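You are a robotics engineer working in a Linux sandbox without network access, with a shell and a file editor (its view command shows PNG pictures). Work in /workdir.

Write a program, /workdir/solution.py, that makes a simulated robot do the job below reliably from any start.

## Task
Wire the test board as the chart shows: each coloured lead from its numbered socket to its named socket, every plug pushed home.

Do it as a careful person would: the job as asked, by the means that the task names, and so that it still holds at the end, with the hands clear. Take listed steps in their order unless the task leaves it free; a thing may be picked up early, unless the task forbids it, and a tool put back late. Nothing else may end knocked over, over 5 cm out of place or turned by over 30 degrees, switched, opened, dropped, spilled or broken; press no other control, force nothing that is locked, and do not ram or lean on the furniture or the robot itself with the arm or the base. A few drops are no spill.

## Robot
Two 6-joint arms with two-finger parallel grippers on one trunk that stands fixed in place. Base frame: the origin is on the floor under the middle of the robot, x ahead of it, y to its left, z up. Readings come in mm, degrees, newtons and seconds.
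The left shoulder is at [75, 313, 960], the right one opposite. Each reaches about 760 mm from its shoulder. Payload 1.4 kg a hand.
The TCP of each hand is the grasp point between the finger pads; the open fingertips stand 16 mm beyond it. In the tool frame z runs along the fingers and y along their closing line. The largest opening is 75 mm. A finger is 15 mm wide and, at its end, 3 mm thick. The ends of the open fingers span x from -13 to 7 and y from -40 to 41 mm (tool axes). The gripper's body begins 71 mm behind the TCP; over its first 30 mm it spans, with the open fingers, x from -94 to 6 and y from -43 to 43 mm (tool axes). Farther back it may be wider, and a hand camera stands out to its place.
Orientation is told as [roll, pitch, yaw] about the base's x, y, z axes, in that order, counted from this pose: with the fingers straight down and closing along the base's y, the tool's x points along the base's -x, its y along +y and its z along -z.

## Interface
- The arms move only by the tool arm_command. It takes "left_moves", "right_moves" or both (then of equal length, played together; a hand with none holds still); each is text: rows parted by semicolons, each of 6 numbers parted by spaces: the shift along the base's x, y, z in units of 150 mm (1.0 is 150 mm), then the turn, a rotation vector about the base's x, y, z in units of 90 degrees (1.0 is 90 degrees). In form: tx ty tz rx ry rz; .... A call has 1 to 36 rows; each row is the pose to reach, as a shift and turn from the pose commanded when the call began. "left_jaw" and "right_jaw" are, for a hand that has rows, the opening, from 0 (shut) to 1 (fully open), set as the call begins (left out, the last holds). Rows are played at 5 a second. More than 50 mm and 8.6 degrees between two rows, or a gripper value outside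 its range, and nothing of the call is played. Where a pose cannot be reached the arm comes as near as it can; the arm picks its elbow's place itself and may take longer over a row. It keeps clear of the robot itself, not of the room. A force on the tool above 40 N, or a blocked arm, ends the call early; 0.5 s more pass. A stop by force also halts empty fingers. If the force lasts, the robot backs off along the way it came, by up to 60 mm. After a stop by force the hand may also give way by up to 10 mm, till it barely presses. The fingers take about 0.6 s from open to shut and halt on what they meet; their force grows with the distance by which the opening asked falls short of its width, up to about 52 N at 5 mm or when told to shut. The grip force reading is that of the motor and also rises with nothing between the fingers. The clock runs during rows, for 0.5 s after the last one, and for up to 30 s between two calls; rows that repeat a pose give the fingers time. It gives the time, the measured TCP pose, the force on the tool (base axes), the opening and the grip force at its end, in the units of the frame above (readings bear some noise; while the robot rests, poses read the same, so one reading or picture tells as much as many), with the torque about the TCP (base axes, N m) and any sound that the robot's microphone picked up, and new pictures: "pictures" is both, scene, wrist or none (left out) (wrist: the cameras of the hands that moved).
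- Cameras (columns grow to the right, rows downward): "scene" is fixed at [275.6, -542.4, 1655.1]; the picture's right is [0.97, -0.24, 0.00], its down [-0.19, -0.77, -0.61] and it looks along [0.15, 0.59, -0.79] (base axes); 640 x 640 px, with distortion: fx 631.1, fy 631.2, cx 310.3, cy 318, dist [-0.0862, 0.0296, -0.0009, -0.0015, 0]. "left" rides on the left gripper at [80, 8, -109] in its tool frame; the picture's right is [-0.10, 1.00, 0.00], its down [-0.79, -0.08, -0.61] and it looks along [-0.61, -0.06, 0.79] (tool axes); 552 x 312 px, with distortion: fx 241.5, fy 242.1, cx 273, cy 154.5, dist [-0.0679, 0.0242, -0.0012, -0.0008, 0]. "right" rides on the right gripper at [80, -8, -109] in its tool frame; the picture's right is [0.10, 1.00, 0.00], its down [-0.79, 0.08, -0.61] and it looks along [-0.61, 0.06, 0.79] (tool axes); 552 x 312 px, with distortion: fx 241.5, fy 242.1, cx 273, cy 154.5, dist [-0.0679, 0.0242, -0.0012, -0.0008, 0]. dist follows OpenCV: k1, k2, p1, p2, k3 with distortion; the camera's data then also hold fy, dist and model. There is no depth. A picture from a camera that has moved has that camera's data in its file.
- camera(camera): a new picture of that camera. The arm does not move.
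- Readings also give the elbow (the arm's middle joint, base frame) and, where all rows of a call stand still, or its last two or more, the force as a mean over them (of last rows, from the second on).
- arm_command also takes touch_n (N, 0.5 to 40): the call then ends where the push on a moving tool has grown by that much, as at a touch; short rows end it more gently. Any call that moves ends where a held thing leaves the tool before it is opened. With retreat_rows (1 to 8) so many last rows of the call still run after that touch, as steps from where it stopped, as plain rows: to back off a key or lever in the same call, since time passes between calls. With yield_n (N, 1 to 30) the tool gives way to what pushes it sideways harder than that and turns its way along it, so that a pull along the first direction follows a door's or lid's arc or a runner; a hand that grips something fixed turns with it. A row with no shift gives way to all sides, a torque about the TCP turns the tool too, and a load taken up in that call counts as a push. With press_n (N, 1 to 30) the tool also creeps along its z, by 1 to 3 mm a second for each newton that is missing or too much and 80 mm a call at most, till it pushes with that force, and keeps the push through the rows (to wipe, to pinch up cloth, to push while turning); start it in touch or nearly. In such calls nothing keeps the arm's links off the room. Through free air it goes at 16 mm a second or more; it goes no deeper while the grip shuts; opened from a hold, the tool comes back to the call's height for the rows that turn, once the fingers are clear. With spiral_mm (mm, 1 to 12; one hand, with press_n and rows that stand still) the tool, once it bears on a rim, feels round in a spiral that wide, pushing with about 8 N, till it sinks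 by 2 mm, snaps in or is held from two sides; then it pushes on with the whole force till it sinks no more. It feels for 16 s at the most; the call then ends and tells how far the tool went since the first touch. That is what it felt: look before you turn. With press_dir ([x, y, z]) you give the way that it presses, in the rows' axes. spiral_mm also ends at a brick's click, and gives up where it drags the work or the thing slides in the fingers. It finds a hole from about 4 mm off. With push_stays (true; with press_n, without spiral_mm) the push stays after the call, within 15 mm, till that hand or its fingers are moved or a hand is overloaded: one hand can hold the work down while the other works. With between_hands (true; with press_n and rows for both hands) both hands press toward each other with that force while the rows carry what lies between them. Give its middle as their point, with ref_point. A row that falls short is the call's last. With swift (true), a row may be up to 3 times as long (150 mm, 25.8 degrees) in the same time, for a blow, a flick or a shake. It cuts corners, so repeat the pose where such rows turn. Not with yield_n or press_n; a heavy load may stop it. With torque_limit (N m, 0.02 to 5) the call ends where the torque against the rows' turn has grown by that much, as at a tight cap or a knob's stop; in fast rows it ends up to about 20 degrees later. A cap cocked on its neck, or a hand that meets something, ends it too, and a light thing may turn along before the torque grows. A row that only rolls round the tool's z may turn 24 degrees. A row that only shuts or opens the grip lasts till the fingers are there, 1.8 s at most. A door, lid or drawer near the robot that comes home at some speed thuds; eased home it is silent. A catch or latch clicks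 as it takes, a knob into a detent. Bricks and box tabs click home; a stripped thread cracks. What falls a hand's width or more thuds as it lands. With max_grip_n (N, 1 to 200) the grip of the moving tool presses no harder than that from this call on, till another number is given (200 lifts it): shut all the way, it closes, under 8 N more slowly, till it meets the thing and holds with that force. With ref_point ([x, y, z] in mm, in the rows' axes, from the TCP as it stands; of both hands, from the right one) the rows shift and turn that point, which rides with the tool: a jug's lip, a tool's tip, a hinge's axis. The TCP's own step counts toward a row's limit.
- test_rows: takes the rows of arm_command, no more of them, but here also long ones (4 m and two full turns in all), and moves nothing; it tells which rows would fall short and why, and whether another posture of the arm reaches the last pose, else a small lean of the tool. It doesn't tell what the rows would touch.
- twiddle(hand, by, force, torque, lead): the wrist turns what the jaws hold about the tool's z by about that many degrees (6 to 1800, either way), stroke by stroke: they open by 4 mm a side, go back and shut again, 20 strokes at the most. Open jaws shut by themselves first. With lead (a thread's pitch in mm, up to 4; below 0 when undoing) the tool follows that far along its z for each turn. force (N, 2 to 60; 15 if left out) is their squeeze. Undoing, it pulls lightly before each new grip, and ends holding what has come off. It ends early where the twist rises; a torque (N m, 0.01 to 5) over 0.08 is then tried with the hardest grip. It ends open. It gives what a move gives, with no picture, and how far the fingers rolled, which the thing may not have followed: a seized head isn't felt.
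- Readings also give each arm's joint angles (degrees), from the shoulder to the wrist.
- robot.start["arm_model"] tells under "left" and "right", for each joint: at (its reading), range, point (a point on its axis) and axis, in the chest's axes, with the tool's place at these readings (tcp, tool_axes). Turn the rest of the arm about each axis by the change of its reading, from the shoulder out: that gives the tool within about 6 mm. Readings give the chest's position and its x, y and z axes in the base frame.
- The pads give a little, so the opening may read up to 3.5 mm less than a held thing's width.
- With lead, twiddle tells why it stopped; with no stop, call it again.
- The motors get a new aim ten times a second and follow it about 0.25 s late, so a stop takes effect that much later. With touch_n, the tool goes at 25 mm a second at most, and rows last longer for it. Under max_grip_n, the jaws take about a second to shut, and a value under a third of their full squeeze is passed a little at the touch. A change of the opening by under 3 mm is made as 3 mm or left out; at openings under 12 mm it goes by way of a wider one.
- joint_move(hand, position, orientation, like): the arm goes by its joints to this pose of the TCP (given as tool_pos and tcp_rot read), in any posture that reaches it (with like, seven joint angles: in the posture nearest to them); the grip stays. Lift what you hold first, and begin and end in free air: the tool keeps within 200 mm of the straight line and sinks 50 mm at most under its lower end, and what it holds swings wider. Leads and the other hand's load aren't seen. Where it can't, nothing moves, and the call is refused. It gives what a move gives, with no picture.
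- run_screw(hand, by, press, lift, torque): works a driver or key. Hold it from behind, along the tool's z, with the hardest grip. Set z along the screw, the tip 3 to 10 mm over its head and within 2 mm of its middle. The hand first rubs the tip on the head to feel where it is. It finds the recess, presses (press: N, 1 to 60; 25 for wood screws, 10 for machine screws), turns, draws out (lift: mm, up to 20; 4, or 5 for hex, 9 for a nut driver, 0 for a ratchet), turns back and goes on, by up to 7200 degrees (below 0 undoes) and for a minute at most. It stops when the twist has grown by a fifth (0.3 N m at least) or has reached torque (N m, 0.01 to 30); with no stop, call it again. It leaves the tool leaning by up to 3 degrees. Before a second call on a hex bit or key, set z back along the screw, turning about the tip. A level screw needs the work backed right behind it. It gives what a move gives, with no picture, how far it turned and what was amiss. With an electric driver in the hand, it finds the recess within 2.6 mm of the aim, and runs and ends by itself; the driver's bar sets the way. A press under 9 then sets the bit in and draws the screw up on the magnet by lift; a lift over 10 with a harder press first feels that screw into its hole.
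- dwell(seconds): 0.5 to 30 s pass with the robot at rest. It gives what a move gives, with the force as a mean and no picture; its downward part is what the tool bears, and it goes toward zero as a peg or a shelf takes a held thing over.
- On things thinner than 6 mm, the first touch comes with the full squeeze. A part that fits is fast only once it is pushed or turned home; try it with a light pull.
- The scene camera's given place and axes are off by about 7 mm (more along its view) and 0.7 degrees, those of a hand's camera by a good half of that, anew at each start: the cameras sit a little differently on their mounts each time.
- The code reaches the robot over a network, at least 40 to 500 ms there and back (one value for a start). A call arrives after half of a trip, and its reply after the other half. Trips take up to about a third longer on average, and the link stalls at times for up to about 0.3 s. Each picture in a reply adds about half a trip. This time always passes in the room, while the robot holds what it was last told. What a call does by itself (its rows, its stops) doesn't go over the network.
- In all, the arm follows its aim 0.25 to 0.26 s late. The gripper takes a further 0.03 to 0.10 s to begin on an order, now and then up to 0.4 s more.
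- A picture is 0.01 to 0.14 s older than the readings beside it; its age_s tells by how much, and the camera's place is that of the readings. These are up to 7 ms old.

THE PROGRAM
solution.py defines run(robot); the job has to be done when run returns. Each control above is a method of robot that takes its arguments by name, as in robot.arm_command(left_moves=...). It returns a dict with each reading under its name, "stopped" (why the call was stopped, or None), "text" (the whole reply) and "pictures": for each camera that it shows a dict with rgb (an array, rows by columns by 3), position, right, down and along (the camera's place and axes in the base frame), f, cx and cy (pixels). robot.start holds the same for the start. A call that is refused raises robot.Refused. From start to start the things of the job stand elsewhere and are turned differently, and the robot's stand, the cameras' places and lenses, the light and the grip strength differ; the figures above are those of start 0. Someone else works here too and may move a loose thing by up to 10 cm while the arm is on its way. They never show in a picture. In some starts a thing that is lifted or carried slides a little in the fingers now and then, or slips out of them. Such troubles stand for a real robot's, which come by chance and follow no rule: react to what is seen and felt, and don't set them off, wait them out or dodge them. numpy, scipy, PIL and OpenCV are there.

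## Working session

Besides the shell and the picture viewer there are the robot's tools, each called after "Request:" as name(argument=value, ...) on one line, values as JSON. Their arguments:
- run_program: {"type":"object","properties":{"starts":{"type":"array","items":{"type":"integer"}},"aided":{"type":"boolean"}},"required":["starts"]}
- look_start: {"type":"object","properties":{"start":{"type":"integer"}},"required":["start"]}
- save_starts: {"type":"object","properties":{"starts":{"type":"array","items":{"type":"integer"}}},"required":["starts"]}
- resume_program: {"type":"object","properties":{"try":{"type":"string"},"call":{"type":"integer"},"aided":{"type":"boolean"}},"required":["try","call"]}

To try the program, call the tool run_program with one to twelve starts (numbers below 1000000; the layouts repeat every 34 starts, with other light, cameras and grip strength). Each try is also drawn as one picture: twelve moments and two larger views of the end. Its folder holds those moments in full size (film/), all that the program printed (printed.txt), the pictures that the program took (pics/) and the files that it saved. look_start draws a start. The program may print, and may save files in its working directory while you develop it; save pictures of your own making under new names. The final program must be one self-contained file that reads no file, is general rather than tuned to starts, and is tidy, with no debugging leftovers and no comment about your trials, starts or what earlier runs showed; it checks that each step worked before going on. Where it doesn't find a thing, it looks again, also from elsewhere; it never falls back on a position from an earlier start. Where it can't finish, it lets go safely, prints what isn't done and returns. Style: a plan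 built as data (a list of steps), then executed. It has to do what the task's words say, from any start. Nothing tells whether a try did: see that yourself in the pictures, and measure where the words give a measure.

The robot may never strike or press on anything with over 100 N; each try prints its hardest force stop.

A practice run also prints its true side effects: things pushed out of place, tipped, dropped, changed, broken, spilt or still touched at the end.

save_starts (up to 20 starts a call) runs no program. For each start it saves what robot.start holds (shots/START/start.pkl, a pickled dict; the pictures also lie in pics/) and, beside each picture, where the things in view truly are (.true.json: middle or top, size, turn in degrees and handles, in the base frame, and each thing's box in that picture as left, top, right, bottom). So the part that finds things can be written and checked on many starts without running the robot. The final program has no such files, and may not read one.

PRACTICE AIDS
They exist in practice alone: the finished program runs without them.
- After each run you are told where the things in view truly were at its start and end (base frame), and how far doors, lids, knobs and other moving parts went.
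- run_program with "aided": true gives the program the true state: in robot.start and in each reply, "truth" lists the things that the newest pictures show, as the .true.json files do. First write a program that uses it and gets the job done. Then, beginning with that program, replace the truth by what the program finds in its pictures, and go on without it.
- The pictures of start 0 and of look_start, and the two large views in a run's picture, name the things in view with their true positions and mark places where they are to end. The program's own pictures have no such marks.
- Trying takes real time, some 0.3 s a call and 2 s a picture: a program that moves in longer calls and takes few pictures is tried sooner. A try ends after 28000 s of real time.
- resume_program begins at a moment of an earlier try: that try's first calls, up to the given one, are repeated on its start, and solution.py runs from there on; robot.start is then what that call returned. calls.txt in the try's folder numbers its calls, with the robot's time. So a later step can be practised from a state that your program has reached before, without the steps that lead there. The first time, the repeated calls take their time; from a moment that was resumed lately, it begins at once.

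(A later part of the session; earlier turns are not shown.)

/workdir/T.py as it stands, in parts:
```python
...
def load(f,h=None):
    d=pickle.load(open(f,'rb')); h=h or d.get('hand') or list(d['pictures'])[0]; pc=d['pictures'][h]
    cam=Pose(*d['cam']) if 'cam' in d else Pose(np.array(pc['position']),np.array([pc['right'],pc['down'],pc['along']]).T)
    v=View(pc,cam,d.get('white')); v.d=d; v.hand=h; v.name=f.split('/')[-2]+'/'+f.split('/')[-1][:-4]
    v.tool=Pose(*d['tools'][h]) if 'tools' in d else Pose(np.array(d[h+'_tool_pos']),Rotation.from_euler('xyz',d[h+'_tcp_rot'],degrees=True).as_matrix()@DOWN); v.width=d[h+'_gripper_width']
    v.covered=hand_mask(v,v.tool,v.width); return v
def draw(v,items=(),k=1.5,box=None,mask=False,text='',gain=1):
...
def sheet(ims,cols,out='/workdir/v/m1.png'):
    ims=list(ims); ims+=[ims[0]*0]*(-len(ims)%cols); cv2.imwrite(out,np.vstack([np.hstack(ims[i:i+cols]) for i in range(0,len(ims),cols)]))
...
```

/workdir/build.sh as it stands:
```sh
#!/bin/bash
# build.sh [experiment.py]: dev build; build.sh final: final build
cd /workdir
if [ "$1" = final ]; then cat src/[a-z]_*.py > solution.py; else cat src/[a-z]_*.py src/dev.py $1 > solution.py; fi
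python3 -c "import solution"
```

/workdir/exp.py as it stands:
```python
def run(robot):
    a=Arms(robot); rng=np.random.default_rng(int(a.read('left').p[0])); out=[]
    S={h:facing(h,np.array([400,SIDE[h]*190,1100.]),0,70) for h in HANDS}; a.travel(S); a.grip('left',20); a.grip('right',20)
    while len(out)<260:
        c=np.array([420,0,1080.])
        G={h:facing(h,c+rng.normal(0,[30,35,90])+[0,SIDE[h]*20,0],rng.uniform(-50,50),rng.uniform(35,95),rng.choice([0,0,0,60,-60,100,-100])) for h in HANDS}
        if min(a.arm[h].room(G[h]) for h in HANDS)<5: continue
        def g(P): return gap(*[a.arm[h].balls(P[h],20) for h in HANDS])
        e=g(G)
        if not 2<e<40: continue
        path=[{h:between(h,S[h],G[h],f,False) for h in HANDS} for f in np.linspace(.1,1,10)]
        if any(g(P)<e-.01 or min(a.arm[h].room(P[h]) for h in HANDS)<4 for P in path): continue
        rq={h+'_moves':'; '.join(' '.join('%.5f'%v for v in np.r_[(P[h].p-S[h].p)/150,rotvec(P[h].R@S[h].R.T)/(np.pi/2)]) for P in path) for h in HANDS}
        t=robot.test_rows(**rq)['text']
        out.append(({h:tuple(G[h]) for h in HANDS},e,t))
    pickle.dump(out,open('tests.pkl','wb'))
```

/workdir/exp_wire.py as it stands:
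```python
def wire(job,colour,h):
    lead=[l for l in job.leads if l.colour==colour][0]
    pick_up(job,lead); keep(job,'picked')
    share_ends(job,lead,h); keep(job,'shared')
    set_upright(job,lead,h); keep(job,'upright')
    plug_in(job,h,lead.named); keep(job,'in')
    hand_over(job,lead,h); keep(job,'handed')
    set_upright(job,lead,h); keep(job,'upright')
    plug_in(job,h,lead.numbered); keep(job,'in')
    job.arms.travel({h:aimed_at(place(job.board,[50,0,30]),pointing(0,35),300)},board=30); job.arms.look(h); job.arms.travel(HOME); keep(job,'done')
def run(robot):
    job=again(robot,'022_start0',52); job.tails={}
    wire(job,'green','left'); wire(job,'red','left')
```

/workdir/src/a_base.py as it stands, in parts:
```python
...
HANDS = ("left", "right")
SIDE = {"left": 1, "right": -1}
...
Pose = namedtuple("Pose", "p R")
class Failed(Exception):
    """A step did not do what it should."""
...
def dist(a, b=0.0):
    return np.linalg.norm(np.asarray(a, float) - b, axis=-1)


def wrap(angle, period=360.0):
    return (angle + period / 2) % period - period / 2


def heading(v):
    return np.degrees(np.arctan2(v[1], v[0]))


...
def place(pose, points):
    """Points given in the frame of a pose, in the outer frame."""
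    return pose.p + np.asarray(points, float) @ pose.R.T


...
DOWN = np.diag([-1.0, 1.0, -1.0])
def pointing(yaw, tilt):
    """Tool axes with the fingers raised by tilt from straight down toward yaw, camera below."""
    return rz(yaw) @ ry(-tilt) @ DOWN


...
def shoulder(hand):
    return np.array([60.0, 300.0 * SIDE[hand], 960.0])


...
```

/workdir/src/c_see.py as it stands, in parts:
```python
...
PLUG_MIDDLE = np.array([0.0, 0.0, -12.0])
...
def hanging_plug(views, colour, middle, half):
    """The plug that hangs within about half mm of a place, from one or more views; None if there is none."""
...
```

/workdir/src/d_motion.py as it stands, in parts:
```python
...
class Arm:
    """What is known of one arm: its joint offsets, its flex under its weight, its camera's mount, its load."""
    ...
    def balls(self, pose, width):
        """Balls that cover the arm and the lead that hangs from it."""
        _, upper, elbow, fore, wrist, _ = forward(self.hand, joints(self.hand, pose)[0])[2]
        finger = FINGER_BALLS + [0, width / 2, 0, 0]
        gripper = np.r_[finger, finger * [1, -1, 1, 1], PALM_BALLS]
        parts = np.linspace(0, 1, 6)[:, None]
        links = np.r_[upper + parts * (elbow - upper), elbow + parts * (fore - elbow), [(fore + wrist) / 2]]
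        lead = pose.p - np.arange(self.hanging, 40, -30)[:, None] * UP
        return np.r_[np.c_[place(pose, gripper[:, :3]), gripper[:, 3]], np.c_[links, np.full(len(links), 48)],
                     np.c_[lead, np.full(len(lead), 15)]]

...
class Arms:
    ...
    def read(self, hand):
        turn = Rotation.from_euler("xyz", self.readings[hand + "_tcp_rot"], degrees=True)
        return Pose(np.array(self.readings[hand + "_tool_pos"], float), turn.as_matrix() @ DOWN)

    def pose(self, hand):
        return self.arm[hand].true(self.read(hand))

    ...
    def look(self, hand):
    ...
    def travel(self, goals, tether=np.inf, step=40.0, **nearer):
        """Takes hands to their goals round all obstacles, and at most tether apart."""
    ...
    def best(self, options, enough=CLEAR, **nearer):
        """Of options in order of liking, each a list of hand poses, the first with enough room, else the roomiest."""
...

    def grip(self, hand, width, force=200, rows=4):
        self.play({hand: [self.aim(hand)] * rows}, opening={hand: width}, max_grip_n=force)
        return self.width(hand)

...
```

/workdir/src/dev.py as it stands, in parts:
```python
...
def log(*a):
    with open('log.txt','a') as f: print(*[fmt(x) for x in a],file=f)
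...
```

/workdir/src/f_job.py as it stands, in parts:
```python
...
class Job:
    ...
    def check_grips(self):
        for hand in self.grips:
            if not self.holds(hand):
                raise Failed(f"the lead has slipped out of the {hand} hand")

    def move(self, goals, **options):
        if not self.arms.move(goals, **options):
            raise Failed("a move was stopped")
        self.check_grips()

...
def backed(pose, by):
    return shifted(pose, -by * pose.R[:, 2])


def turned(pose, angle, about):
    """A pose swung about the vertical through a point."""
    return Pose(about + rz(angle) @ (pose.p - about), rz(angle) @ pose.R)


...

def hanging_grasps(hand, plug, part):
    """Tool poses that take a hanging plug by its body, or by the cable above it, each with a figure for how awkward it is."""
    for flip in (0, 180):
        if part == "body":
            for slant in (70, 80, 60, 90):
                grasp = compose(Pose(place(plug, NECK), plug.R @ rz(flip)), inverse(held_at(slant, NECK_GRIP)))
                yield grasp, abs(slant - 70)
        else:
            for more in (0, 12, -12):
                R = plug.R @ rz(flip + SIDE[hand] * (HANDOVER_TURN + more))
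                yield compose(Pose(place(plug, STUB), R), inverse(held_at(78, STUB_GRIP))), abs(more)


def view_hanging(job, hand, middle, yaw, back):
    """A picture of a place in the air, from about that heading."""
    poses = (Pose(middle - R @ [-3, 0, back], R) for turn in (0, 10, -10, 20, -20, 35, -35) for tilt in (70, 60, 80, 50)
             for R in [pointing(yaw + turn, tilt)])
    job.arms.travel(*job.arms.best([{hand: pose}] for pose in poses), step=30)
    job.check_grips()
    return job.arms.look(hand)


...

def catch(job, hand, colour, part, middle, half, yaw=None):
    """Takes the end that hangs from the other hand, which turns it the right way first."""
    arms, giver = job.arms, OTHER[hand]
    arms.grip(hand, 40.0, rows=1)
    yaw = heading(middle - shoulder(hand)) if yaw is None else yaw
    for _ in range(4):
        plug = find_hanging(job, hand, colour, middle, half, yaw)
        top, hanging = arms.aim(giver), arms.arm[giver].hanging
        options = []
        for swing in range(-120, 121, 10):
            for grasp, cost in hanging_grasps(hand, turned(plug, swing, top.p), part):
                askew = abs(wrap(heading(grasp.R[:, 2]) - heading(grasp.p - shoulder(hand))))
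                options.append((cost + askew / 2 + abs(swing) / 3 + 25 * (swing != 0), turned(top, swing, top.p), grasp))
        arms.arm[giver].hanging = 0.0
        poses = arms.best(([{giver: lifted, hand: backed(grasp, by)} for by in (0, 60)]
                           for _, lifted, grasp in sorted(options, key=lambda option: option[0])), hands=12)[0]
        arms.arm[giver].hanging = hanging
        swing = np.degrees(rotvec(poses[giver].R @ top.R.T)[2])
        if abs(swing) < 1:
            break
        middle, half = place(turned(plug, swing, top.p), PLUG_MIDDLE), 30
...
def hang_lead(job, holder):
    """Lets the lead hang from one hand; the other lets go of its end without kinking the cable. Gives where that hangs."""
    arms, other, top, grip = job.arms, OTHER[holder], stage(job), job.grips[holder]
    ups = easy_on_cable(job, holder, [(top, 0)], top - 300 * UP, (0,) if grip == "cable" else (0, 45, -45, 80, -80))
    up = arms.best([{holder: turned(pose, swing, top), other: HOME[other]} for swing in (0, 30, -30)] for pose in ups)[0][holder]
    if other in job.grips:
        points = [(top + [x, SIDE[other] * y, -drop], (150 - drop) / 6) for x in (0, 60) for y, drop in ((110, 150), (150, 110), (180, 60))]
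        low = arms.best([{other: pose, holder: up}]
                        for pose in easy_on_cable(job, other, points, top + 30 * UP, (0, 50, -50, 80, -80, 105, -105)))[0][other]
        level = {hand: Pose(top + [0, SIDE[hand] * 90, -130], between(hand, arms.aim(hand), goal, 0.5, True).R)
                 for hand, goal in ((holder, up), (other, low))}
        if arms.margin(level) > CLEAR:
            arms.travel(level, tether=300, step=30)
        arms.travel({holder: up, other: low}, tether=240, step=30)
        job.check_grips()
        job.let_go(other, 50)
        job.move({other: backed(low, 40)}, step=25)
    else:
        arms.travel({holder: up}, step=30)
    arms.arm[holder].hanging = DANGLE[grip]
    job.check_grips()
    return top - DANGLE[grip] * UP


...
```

Request:
run_program(starts=[0,6], aided=true)

```text
start 0: the program ran to its end; ended at 138 s after 263 calls; force stops 0; side effects: none; picture: runs/024_start0/film.png
truly, at the start (base frame, mm): red lead middle [463.0, -318.0, 744.0]; red plug middle [450.0, -218.0, 749.0], turned -4.0 degrees; red plug middle [492.0, -220.0, 747.0], turned -6.0 degrees; green lead middle [576.0, 424.0, 745.0]; green plug middle [532.0, 328.0, 747.0], turned 164.0 degrees; green plug middle [572.0, 329.0, 747.0], turned 162.0 degrees; blue lead middle [646.0, -258.0, 743.0]; blue plug middle [618.0, -162.0, 747.0], turned 4.0 degrees; blue plug middle [660.0, -159.0, 747.0], turned 5.0 degrees; orange lead middle [344.0, 314.0, 743.0]; orange plug middle [349.0, 213.0, 747.0], turned -165.0 degrees; orange plug middle [389.0, 224.0, 747.0], turned -165.0 degrees; purple lead middle [598.0, 425.0, 744.0]; purple plug middle [642.0, 331.0, 747.0], turned -147.0 degrees; purple plug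 middle [671.0, 360.0, 747.0], turned -147.0 degrees; brown lead middle [572.0, -289.0, 743.0]
truly, at the end (base frame, mm): red lead middle [463.0, -318.0, 744.0]; red plug middle [450.0, -218.0, 749.0], turned -4.0 degrees; red plug middle [492.0, -220.0, 747.0], turned -6.0 degrees; green lead middle [576.0, 424.0, 745.0]; green plug middle [532.0, 328.0, 747.0], turned 164.0 degrees; green plug middle [572.0, 329.0, 747.0], turned 162.0 degrees; blue lead middle [646.0, -258.0, 743.0]; blue plug middle [618.0, -162.0, 747.0], turned 4.0 degrees; blue plug middle [660.0, -159.0, 747.0], turned 5.0 degrees; orange lead middle [344.0, 314.0, 743.0]; orange plug middle [349.0, 213.0, 747.0], turned -165.0 degrees; orange plug middle [389.0, 224.0, 747.0], turned -165.0 degrees; purple lead middle [598.0, 425.0, 744.0]; purple plug middle [642.0, 331.0, 747.0], turned -147.0 degrees; purple plug middle [671.0, 360.0, 747.0], turned -147.0 degrees; brown lead middle [572.0, -289.0, 743.0]

start 6: the program ran to its end; ended at 24 s after 263 calls; force stops 0; side effects: none; picture: runs/024_start6/film.png
truly, at the start (base frame, mm): red lead middle [341.0, -261.0, 746.0]; red plug middle [327.0, -167.0, 747.0], turned -8.0 degrees; red plug middle [374.0, -159.0, 747.0], turned -12.0 degrees; green lead middle [533.0, 349.0, 744.0]; green plug middle [533.0, 246.0, 747.0], turned -172.0 degrees; green plug middle [572.0, 259.0, 747.0], turned -168.0 degrees; blue lead middle [658.0, -327.0, 743.0]; blue plug middle [613.0, -237.0, 747.0], turned 15.0 degrees; blue plug middle [654.0, -226.0, 747.0], turned 15.0 degrees; orange lead middle [351.0, 374.0, 743.0]; orange plug middle [331.0, 275.0, 747.0], turned -179.0 degrees; orange plug middle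 [373.0, 275.0, 747.0], turned -179.0 degrees; purple lead middle [774.0, 319.0, 743.0]; purple plug middle [739.0, 224.0, 747.0], turned 172.0 degrees; purple plug middle [781.0, 218.0, 747.0], turned 172.0 degrees; brown lead middle [548.0, -343.0, 743.0]
truly, at the end (base frame, mm): red lead middle [341.0, -261.0, 746.0]; red plug middle [327.0, -167.0, 747.0], turned -8.0 degrees; red plug middle [374.0, -159.0, 747.0], turned -12.0 degrees; green lead middle [533.0, 349.0, 744.0]; green plug middle [533.0, 246.0, 747.0], turned -172.0 degrees; green plug middle [572.0, 259.0, 747.0], turned -168.0 degrees; blue lead middle [658.0, -327.0, 743.0]; blue plug middle [613.0, -237.0, 747.0], turned 15.0 degrees; blue plug middle [654.0, -226.0, 747.0], turned 15.0 degrees; orange lead middle [351.0, 374.0, 743.0]; orange plug middle [331.0, 275.0, 747.0], turned -179.0 degrees; orange plug middle [373.0, 275.0, 747.0], turned -179.0 degrees; purple lead middle [774.0, 319.0, 743.0]; purple plug middle [739.0, 224.0, 747.0], turned 172.0 degrees; purple plug middle [781.0, 218.0, 747.0], turned 172.0 degrees; brown lead middle [548.0, -343.0, 743.0]
```

```bash
cd /workdir; cat > t2.py <<'E'
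exec(open('T.py').read())
D=sum((pickle.load(open(f,'rb')) for f in glob.glob('runs/024*/tests.pkl')),[])
print(len(D)); print(set(t[:60] for _,_,t in D if 'meet' not in t)); print([t for _,_,t in D if 'meet' in t][:2])
def name(i): return 'tip' if i in(0,1,2,6,7,8) else 'fing' if i<12 else 'palm' if i<16 else 'motor' if i<18 else 'cam' if i<21 else 'link'
R={}
for G,e,t in D:
    a,b=[Arm(h).balls(Pose(*G[h]),20) for h in HANDS]; d=dist(a[:,None,:3],b[:,:3])-a[:,3:]-b[:,3]; i,j=np.unravel_index(d.argmin(),d.shape)
    R.setdefault('-'.join(sorted((name(i),name(j)))),[]).append((round(e),'meet' in t))
for k,v in sorted(R.items()): print(k,len(v),'refused',sorted(e for e,m in v if m)[-12:],'ok',sorted(e for e,m in v if not m)[:5])
E
python3 t2.py | cut -c1-400
```

```text
520
{'every row is in reach'}
['right hand would fall short: row 10 (row 10: the arm would meet the other arm; short by 7.0 mm and 1.0 degrees; another posture of the arm reaches the last pose)', 'left hand would fall short: row 10 (row 10: the arm would meet the other arm; short by 7.0 mm and 3.0 degrees; another posture of the arm reaches the last pose)\nright hand would fall short: row 10 (row 10: the arm would meet the oth
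cam-cam 20 refused [] ok [5, 6, 8, 8, 15]
cam-fing 11 refused [] ok [2, 3, 4, 13, 13]
cam-link 11 refused [25, 28] ok [4, 5, 6, 19, 23]
cam-motor 11 refused [10] ok [5, 13, 15, 19, 20]
cam-palm 33 refused [4] ok [4, 5, 6, 6, 7]
cam-tip 6 refused [] ok [2, 14, 15, 21, 29]
fing-fing 26 refused [2] ok [5, 5, 5, 7, 9]
fing-link 4 refused [4] ok [9, 10, 30]
fing-motor 3 refused [15, 31] ok [32]
fing-palm 62 refused [8, 8] ok [3, 4, 4, 4, 5]
fing-tip 100 refused [9] ok [2, 3, 4, 4, 4]
link-motor 2 refused [6, 10] ok []
link-palm 11 refused [14, 19, 25, 26, 33] ok [21, 23, 23, 28, 40]
link-tip 4 refused [12] ok [14, 15, 25]
motor-palm 5 refused [2, 7, 10, 26] ok [6]
palm-palm 17 refused [26] ok [7, 12, 20, 25, 25]
palm-tip 88 refused [2, 3, 3, 8, 19] ok [3, 3, 3, 4, 4]
tip-tip 106 refused [] ok [2, 2, 3, 4, 4]
```

```bash
cd /workdir; cat > t2.py <<'E'
exec(open('T.py').read())
from scipy.optimize import minimize
D=sum((pickle.load(open(f,'rb')) for f in glob.glob('runs/024*/tests.pkl')),[])
def P(p,r): return (np.array(p,float),Rotation.from_euler('xyz',r,degrees=True).as_matrix()@DOWN)
D+=[({'right':P([420.3,30.3,1289.2],[-175.7,-85.1,158.5]),'left':P([364,-6.3,1065],[-5.4,-80,10.7])},0,'meet')]*3
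cls=np.array([0,0,0,1,1,1]*2+[2]*4+[3,4,5,5,5]+[6]*6+[7]*5+[8,9])
M=[];Y=[]
for G,e,t in D:
    a,b=[Arm(h).balls(Pose(*G[h]),20) for h in HANDS]; M.append(dist(a[:,None,:3],b[:,:3])-a[:,3:]-b[:,3]); Y.append('meet' in t)
M=np.array(M);Y=np.array(Y)
def gaps(x): r=x[cls]; return (M-r[:,None]-r).min((1,2))
def loss(x): g=gaps(x); return 6*np.logaddexp(0,(g[Y]-3)/2).sum()+np.logaddexp(0,(3-g[~Y])/2).sum()+.002*(x**2).sum()
r=min((minimize(loss,np.random.default_rng(k).normal(3,6,10),method='Powell') for k in range(4)),key=lambda r:r.fun); print(r.x,r.fun); g=gaps(r.x); print(np.sort(g[Y])[-10:],np.sort(g[~Y])[:40:4])
E
python3 t2.py | cut -c1-400
```

```text
[-1.   0.7  1.6  0.  -0.  -1.7  0.   5.1  0.  28.6] 256.2841555228154
[2.5 2.9 2.9 3.1 4.1 4.6 6.  7.7 8.4 9. ] [-22.4 -13.2  -8.4  -7.1  -2.6   0.8   2.    2.5   2.8   3.2]
```

```bash
cd /workdir; python3 - <<'E'
s=open('src/d_motion.py').read()
s=s.replace("np.c_[links, np.full(len(links), 48)]","np.c_[links, [48] * 6 + [53] * 5 + [48, 75]]")
open('src/d_motion.py','w').write(s)
s=open('src/f_job.py').read()
a=s.index('def view_hanging('); b=s.index('def catch(')
s=s[:a]+'''def view_hanging(job, hand, middle, yaws, back):
    """A picture of a place in the air along one of these headings, and that heading."""
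    poses = (Pose(middle - R @ [-3, 0, back], R) for tilt in (70, 80, 58) for yaw in yaws for R in [pointing(yaw, tilt)])
    goal = job.arms.best([{hand: pose}] for pose in poses)[0]
    job.arms.travel(goal, step=30)
    job.check_grips()
    return job.arms.look(hand), heading(goal[hand].R[:, 2])


def find_hanging(job, hand, colour, middle, half, yaw):
    """Finds a hanging plug from two sides; the hand ends facing it about along yaw."""
    turns = -SIDE[hand] * np.array([35, -35, 25, -25, 50, -50])
    for attempt in range(3):
        first, heading_of_first = view_hanging(job, hand, middle, yaw + np.roll(turns, -attempt), 60 + half)
        plug = hanging_plug([first], colour, middle, half)
        if plug:
            near = place(plug.pose, PLUG_MIDDLE)
            yaws = [yaw + turn for turn in (0, 10, -10, 20, -20, 35, -35) if abs(wrap(yaw + turn - heading_of_first)) > 20]
            plug = hanging_plug([first, view_hanging(job, hand, near, yaws, 65)[0]], colour, near, 25)
        if plug:
            return plug.pose
        half += 20
    raise Failed("the hanging plug was not found")


'''+s[b:]
s=s.replace('''                askew = abs(wrap(heading(grasp.R[:, 2]) - heading(grasp.p - shoulder(hand))))
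                options.append((cost + askew / 2 + abs(swing) / 3 + 25 * (swing != 0), turned(top, swing, top.p), grasp))''','''                lifted = turned(top, swing, top.p)
                options.append((cost + askew(hand, grasp) + askew(giver, lifted) + abs(swing) / 4 + 25 * (swing != 0), lifted, grasp))''')
s=s.replace('''def hanging_grasps(''','''def askew(hand, pose):
    """A figure for how far a hand is turned from pointing a little toward the other arm."""
    return (wrap(heading(pose.R[:, 2]) - heading(pose.p - shoulder(hand)) + SIDE[hand] * 15) / 10) ** 2


def hanging_grasps(''')
s=s.replace('''        job.move({other: backed(low, 40)}, step=25)
''','''        job.move({other: backed(low, 40)}, step=25)
        arms.wait(8.0)
''')
open('src/f_job.py','w').write(s)
s=open('src/d_motion.py').read()
s=s.replace('''    def grip(self''','''    def wait(self, seconds):
        self.readings.update(self.robot.dwell(seconds=seconds))

    def grip(self''')
open('src/d_motion.py','w').write(s)
E
cp exp_wire.py exp.py; ./build.sh exp.py
```

```text
(no output)
```

Request:
resume_program(try="022_start0", call=52, aided=true)

```text
start 0: the program crashed; ended at 357 s after 105 calls; force stops 0; side effects: tb green lead b is still touched; tb green lead is still touched; picture: runs/025_start0/film.png
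truly, at the start (base frame, mm): red lead middle [463.0, -318.0, 744.0]; red plug middle [450.0, -218.0, 749.0], turned -4.0 degrees; red plug middle [492.0, -220.0, 747.0], turned -6.0 degrees; green lead middle [576.0, 424.0, 745.0]; green plug middle [532.0, 328.0, 747.0], turned 164.0 degrees; green plug middle [572.0, 329.0, 747.0], turned 162.0 degrees; blue lead middle [646.0, -258.0, 743.0]; blue plug middle [618.0, -162.0, 747.0], turned 4.0 degrees; blue plug middle [660.0, -159.0, 747.0], turned 5.0 degrees; orange lead middle [344.0, 314.0, 743.0]; orange plug middle [349.0, 213.0, 747.0], turned -165.0 degrees; orange plug middle [389.0, 224.0, 747.0], turned -165.0 degrees; purple lead middle [598.0, 425.0, 744.0]; purple plug middle [642.0, 331.0, 747.0], turned -147.0 degrees; purple plug middle [671.0, 360.0, 747.0], turned -147.0 degrees; brown lead middle [572.0, -289.0, 743.0]
truly, at the end (base frame, mm): red lead middle [463.0, -318.0, 744.0]; red plug middle [450.0, -218.0, 749.0], turned -4.0 degrees; red plug middle [492.0, -220.0, 747.0], turned -6.0 degrees; green lead middle [605.0, 163.0, 903.0]; green plug middle [538.0, 113.0, 909.0], turned -87.0 degrees; green plug middle [581.0, 208.0, 788.0], turned 11.0 degrees; blue lead middle [646.0, -258.0, 743.0]; blue plug middle [618.0, -162.0, 747.0], turned 4.0 degrees; blue plug middle [660.0, -159.0, 747.0], turned 5.0 degrees; orange lead middle [344.0, 314.0, 743.0]; purple lead middle [558.0, 287.0, 756.0]; purple plug middle [646.0, 318.0, 748.0], turned 11.0 degrees; purple plug middle [647.0, 336.0, 748.0], turned -147.0 degrees; brown lead middle [572.0, -289.0, 743.0]; brown plug middle [535.0, -195.0, 747.0], turned 10.0 degrees; brown plug middle [577.0, -188.0, 747.0],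 turned 10.0 degrees
Traceback (most recent call last):
  File "solution.py", line 1535, in run
    wire(job,'green','left'); wire(job,'red','left')
    ~~~~^^^^^^^^^^^^^^^^^^^^
  File "solution.py", line 1528, in wire
    plug_in(job,h,lead.named); keep(job,'in')
    ~~~~~~~^^^^^^^^^^^^^^^^^^
  File "solution.py", line 1446, in plug_in
    raise Failed("the plug did not snap home")
<run_path>.Failed: the plug did not snap home
```

```bash
cd /workdir; cat > L <<'E'
#!/bin/bash
# L run n [regex] [width]: tail of a run's log
grep -v '\[\]$' /workdir/runs/$1/log.txt | grep -vE '^  look . [0-9]+ $' | grep -E "${3:-.}" | tail -n $2 | cut -c1-${4:-190}
E
chmod +x L; ./L 025_start0 70 '^[^ ]|snap|reach|stop|look'
```

```text
lying_plugs 2.8s green [(108, [562.0, 334.0, 746.0], -106), (104, [523.0, 333.0, 746.0], -104)]
lying_plugs 2.9s green [(106, [563.0, 336.0, 746.0], -108), (88, [523.0, 335.0, 747.0], -106)]
lying_plugs 0.3s green [(82, [524.0, 331.0, 745.0], -106), (77, [565.0, 333.0, 747.0], -108)]
KEEP picked call 63 t 171.8 {'left': 'rough'}
  look r 25 [('green plug', [426.0, 13.0, 935.0], 53.0, 3), ('green plug', [427.0, 15.0, 1288.0], -128.0, 177)]
hanging_plug 0.2s 1 exp [420.0, 30.0, 945.0] 104.77 [424.9, 16.1, 931.1] wide 54.0 lean 3.41
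  look r 26 [('green plug', [426.0, 13.0, 935.0], 53.0, 3), ('green plug', [427.0, 15.0, 1288.0], -128.0, 177)]
hanging_plug 0.4s 2 exp [424.9, 16.1, 931.1] 96.1 [423.5, 12.7, 933.8] wide 49.22 lean 3.2
  look r 27 [('green plug', [426.0, 13.0, 935.0], 53.0, 3), ('green plug', [426.0, 15.0, 1288.0], -128.0, 177)]
  look l 28 [('green plug', [432.0, 39.0, 1254.0], -9.0, 15), ('green plug', [406.0, 85.0, 1061.0], -102.0, 5)]
hanging_plug 0.2s 1 exp [420.0, 30.0, 1050.0] 50.49 [401.7, 30.2, 1068.5] wide 55.61 lean 13.37
  look l 29 [('green plug', [432.0, 39.0, 1254.0], -10.0, 15), ('green plug', [390.0, 54.0, 1055.0], -104.0, 5)]
hanging_plug 0.3s 2 exp [401.7, 30.2, 1068.5] 69.7 [395.9, 53.2, 1056.4] wide 4.53 lean 6.42
  look l 30 [('green plug', [432.0, 39.0, 1254.0], -19.0, 15), ('green plug', [401.0, 58.0, 1050.0], -116.0, 3)]
KEEP shared call 93 t 250.0 {'right': 'cable', 'left': 'body'}
  look l 31 [('green plug', [474.0, 73.0, 909.0], -99.0, 5), ('green plug', [510.0, 165.0, 835.0], -53.0, 45)]
held_plug 0.0s 35.86 [15.2, 0.9, 15.9] slant 69.85 lean 34.92 centre [511.3, 168.8, 832.8]
  look l 32 [('green plug', [476.0, 72.0, 910.0], -84.0, 4), ('green plug', [502.0, 167.0, 778.0], -1.0, 1)]
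held_plug 0.1s 28.99 [-2.3, -0.5, 26.5] slant 15.67 lean 18.91 centre [493.4, 169.2, 783.4]
KEEP upright call 103 t 272.4 {'right': 'cable', 'left': 'upright'}
  look l 33 [('green plug', [536.0, 113.0, 912.0], -89.0, 3), ('green plug', [580.0, 205.0, 818.0], 0.0, 19)]
held_plug 0.1s 32.64 [1.4, -1.4, 25.7] slant 12.73 lean 4.11 centre [569.4, 209.3, 822.5]
  look l 34 [('green plug', [536.0, 113.0, 912.0], -83.0, 3), ('green plug', [579.0, 208.0, 796.0], 0.0, 23)]
held_plug 0.1s 35.14 [1.5, -1.6, 25.7] slant 13.01 lean 1.11 centre [568.5, 212.0, 801.2]
  look l 35 [('green plug', [536.0, 114.0, 912.0], -83.0, 3), ('green plug', [580.0, 208.0, 795.0], 0.0, 23)]
held_plug 0.1s 37.28 [1.4, -1.6, 25.6] slant 11.78 lean 0.57 centre [568.8, 211.5, 797.4]
DEPTH 0.0 -3.1 tool [0.7, 0.0, 2.3] tip [0.3, -0.3, 2.7]
  look l 36 [('green plug', [536.0, 114.0, 911.0], -84.0, 3), ('green plug', [580.0, 206.0, 795.0], 1.0, 25)]
held_plug 0.1s 32.03 [1.4, -1.4, 25.6] slant 11.54 lean 0.99 centre [570.8, 212.1, 800.0]
  look l 37 [('green plug', [536.0, 114.0, 911.0], -83.0, 3), ('green plug', [581.0, 207.0, 794.0], 1.0, 25)]
held_plug 0.1s 33.36 [1.0, -1.4, 25.3] slant 9.92 lean 0.83 centre [570.7, 213.5, 797.6]
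DEPTH 1.8 -4.66 tool [1.4, 0.1, 1.6] tip [1.5, -0.6, 2.8]
  look l 38 [('green plug', [536.0, 114.0, 911.0], -83.0, 3), ('green plug', [577.0, 208.0, 796.0], 0.0, 27)]
held_plug 0.1s 34.39 [1.3, -1.7, 25.4] slant 10.06 lean 0.91 centre [568.1, 213.6, 800.9]
  look l 39 [('green plug', [536.0, 114.0, 910.0], -84.0, 3), ('green plug', [579.0, 208.0, 795.0], 1.0, 28)]
held_plug 0.1s 32.38 [1.5, -1.6, 25.4] slant 8.74 lean 1.14 centre [568.1, 212.8, 796.9]
DEPTH -1.8 -2.42 tool [0.2, 0.1, 1.4] tip [-0.6, 0.0, 3.2]
  look l 40 [('green plug', [536.0, 114.0, 910.0], -84.0, 3), ('green plug', [579.0, 208.0, 795.0], 2.0, 28)]
held_plug 0.1s 32.74 [1.6, -1.6, 25.4] slant 7.72 lean 1.43 centre [572.9, 212.4, 800.0]
  look l 41 [('green plug', [537.0, 113.0, 910.0], -86.0, 3), ('green plug', [584.0, 208.0, 792.0], 3.0, 40)]
held_plug 0.1s 26.54 [3.7, -2.0, 26.5] slant 10.11 lean 0.35 centre [577.4, 212.1, 791.8]
DEPTH 3.6 -3.46 tool [-0.3, 0.3, 5.0] tip [5.0, -0.5, -2.8]
  look l 42 [('green plug', [537.0, 113.0, 910.0], -84.0, 3), ('green plug', [572.0, 209.0, 796.0], 4.0, 42)]
held_plug 0.1s 30.66 [2.3, -1.9, 25.5] slant 14.0 lean 5.33 centre [570.4, 212.0, 801.9]
  look l 43 [('green plug', [536.0, 113.0, 910.0], -84.0, 3), ('green plug', [576.0, 208.0, 795.0], 4.0, 42)]
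held_plug 0.1s 40.76 [2.5, -1.9, 25.5] slant 14.73 lean 5.46 centre [568.8, 210.7, 797.1]
DEPTH -3.6 3.56 tool [2.1, 0.6, 3.3] tip [-3.7, -0.3, 1.3]
```

```bash
cd /workdir; sed -n '/look r 27/,/look l 33/p' runs/025_start0/log.txt | grep '  mv' | cut -c1-150; cat > t2.py <<'E'
exec(open('T.py').read())
sheet([draw(load(f'runs/025_start0/v{n:03d}.pkl'),k=3,box=(200,60,340,200)) for n in (28,29,30,31,32,33,35,43)],4)
E
python3 t2.py
```

```text
  mv r t 196.9 [423.2, 10.8, 978.4] [-7.4, -75.2, 82.2] err [-0.1, -0.1, 0.3] F [-3.47, -1.32, -0.14] w 40.0  
  mv r t 198.7 [423.3, 11.7, 977.9] [-7.4, -74.9, 82.3] err [0.6, 0.2, 1.0] F [-2.78, -1.31, 0.02] w 40.0  
  mv r t 200.3 [423.2, 11.0, 977.2] [-7.2, -74.8, 82.1] err [1.2, -0.3, 1.2] F [0.72, 0.66, 1.09] w 40.0  
  mv r t 204.3 [422.0, 10.4, 976.0] [-7.1, -74.5, 82.4] err [-0.0, -0.8, 0.0] F [-0.37, -0.05, -0.07] w 2.7  
  mv r t 210.3 [419.5, 27.7, 1289.4] [-177.8, -85.0, -139.5] err [-0.5, -2.3, -0.6] F [-2.35, -2.37, -3.62] w 2.7  
  mv l t 210.3 [478.6, 208.9, 1230.1] [-79.7, 14.4, 80.8] err [-1.4, -1.1, 0.1] F [-2.81, -0.46, -2.87] w 15.1  
  mv l t 212.7 [478.0, 209.2, 1229.6] [-79.6, 14.6, 80.4] err [-2.0, -0.8, -0.4] F [-0.12, -0.92, 0.85] w 50.2  
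  mv l t 214.1 [442.5, 218.1, 1238.4] [-80.0, 14.7, 80.5] err [1.0, -0.2, 1.4] F [2.4, -0.4, 2.4] w 50.2  
  mv l t 224.4 [441.9, 218.4, 1236.6] [-79.8, 14.7, 80.6] err [0.5, 0.1, -0.4] F [2.14, -0.65, 1.95] w 40.2  
  mv l t 230.3 [381.3, 146.7, 1092.9] [-0.1, -70.3, -71.8] err [-0.3, -0.4, 1.3] F [-2.24, -0.15, -2.01] w 40.2  
  mv l t 233.9 [350.3, 66.8, 1087.4] [0.7, -69.6, -37.7] err [-1.8, -0.7, -0.5] F [-1.37, 1.17, -1.3] w 40.2  
  mv l t 238.3 [391.1, 123.3, 1074.6] [2.4, -76.0, -87.5] err [0.9, 1.0, -1.3] F [-2.9, -1.49, -1.26] w 40.2  
  mv l t 240.3 [392.4, 91.7, 1066.6] [3.5, -76.6, -89.1] err [-0.3, 0.4, -1.8] F [4.07, 0.83, 0.95] w 40.2  
  mv l t 243.6 [397.7, 64.4, 1059.0] [-21.3, -78.3, -55.8] err [0.2, 0.4, -0.5] F [3.25, -0.04, 1.64] w 40.2  
  mv l t 245.2 [397.4, 64.0, 1057.6] [-21.1, -78.4, -56.1] err [0.4, -0.1, -0.7] F [1.75, 0.3, 1.81] w 40.2  
  mv l t 250.0 [397.4, 64.0, 1057.6] [-20.9, -78.4, -56.2] err [0.4, -0.1, -0.6] F [0.24, 0.22, 0.11] w 20.4  
  mv l t 255.2 [508.0, 168.3, 845.1] [0.2, -35.0, 0.0] err [-0.2, -0.0, -0.5] F [-3.32, 1.4, 0.69] w 20.4  
  mv r t 255.2 [471.4, 66.2, 949.4] [3.1, -77.7, 58.2] err [-0.2, -2.1, -0.6] F [-4.11, -2.02, 0.55] w 2.5  
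  mv l t 258.4 [510.1, 168.3, 792.3] [0.1, -35.4, 0.4] err [1.5, -0.4, 2.2] F [-0.04, 0.11, 2.14] w 20.6  
  mv l t 260.0 [510.2, 168.2, 790.6] [-0.0, -35.7, 0.4] err [3.1, -0.9, 2.5] F [0.73, 0.11, 1.84] w 20.6  
  mv l t 261.6 [509.5, 168.1, 789.6] [-0.1, -36.1, 0.6] err [3.8, -1.5, 2.0] F [2.96, -0.81, 0.24] w 20.6  
  mv l t 265.9 [480.2, 169.3, 793.0] [0.9, -34.6, 0.0] err [2.4, -0.7, -0.2] F [1.07, 0.22, -0.1] w 13.8  
  mv l t 269.1 [480.2, 169.4, 793.2] [0.9, -34.5, 0.0] err [2.4, -0.6, 0.0] F [-0.24, 0.34, 0.1] w 13.0  
  mv l t 270.5 [488.6, 167.1, 792.3] [0.4, -35.1, 0.4] err [-0.9, -0.5, 0.8] F [-2.8, 1.5, 0.9] w 13.0  
  mv l t 272.4 [491.3, 168.0, 833.7] [0.4, -34.7, 0.5] err [-1.3, 0.4, -2.9] F [-0.8, 0.3, -2.4] w 13.0  
  mv l t 274.9 [564.3, 209.8, 836.2] [0.7, -15.9, 0.3] err [2.3, -1.0, 1.1] F [-4.14, 0.77, 0.47] w 13.0  
  mv r t 274.9 [529.9, 109.6, 952.4] [-1.5, -78.5, 62.6] err [-2.1, -1.2, 2.4] F [-4.01, -3.25, 0.56] w 2.5  
```

View /workdir/v/m1.png

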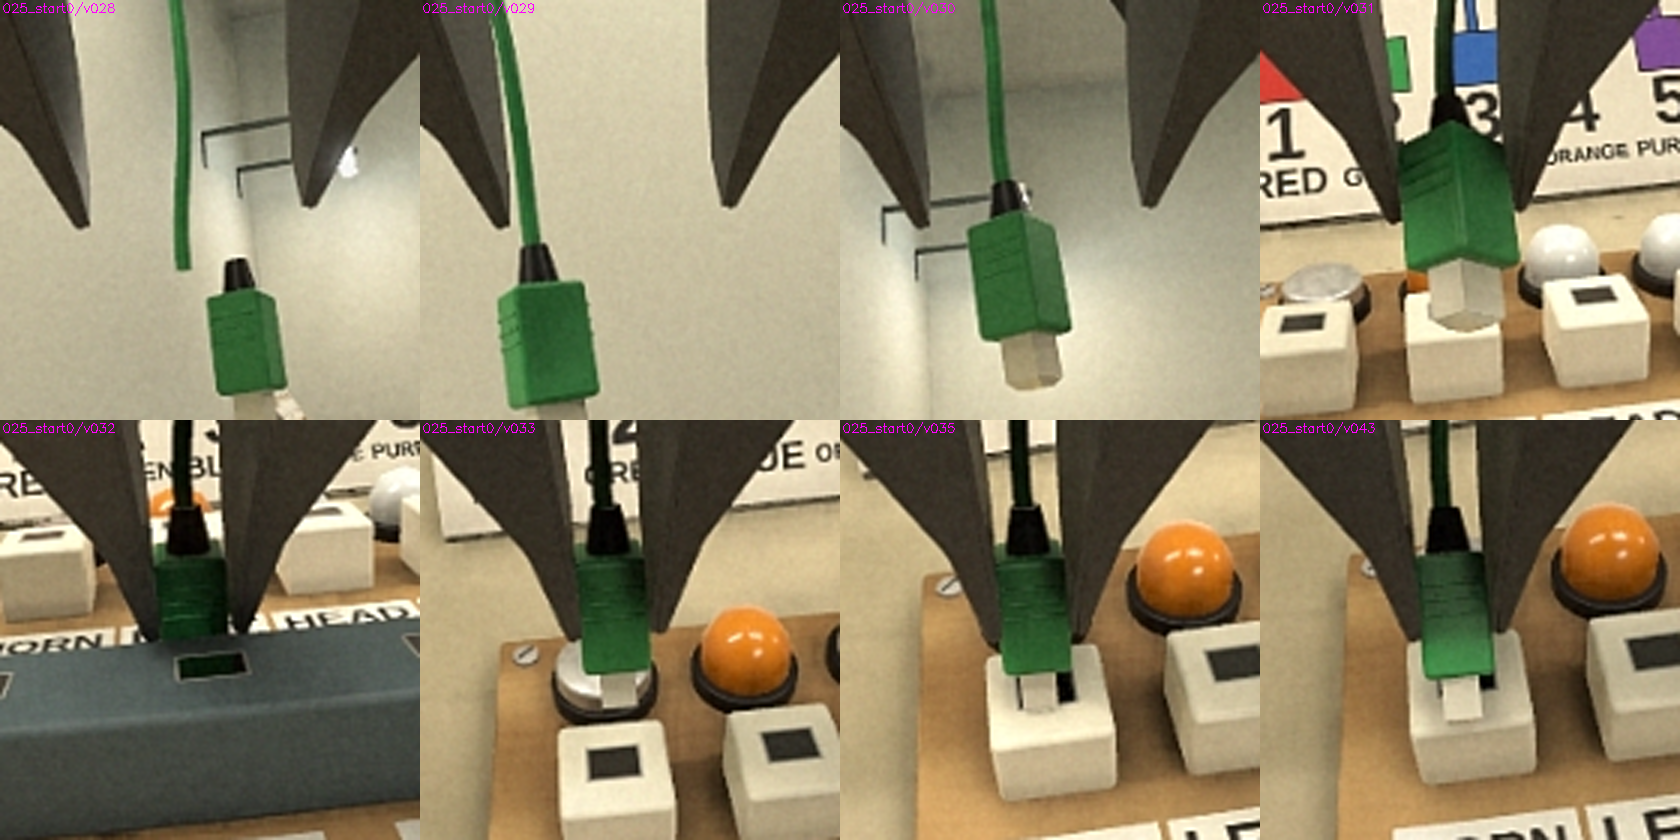

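```bash
cd /workdir; ls; wc -l src/*.py
```

```text
L
T.py
ba.py
ba_views.pkl
bak
boards.npy
build.sh
cal016.pkl
exp.py
exp_wire.py
kin.py
lib0.py
m.py
mont.py
pics
runs
shots
show.sh
solution.py
src
start0
t.py
t2.py
v
vm.py
  197 src/a_base.py
  270 src/b_fit.py
  226 src/c_see.py
  223 src/d_motion.py
   72 src/dev.py
   99 src/e_survey.py
  435 src/f_job.py
 1522 total
```

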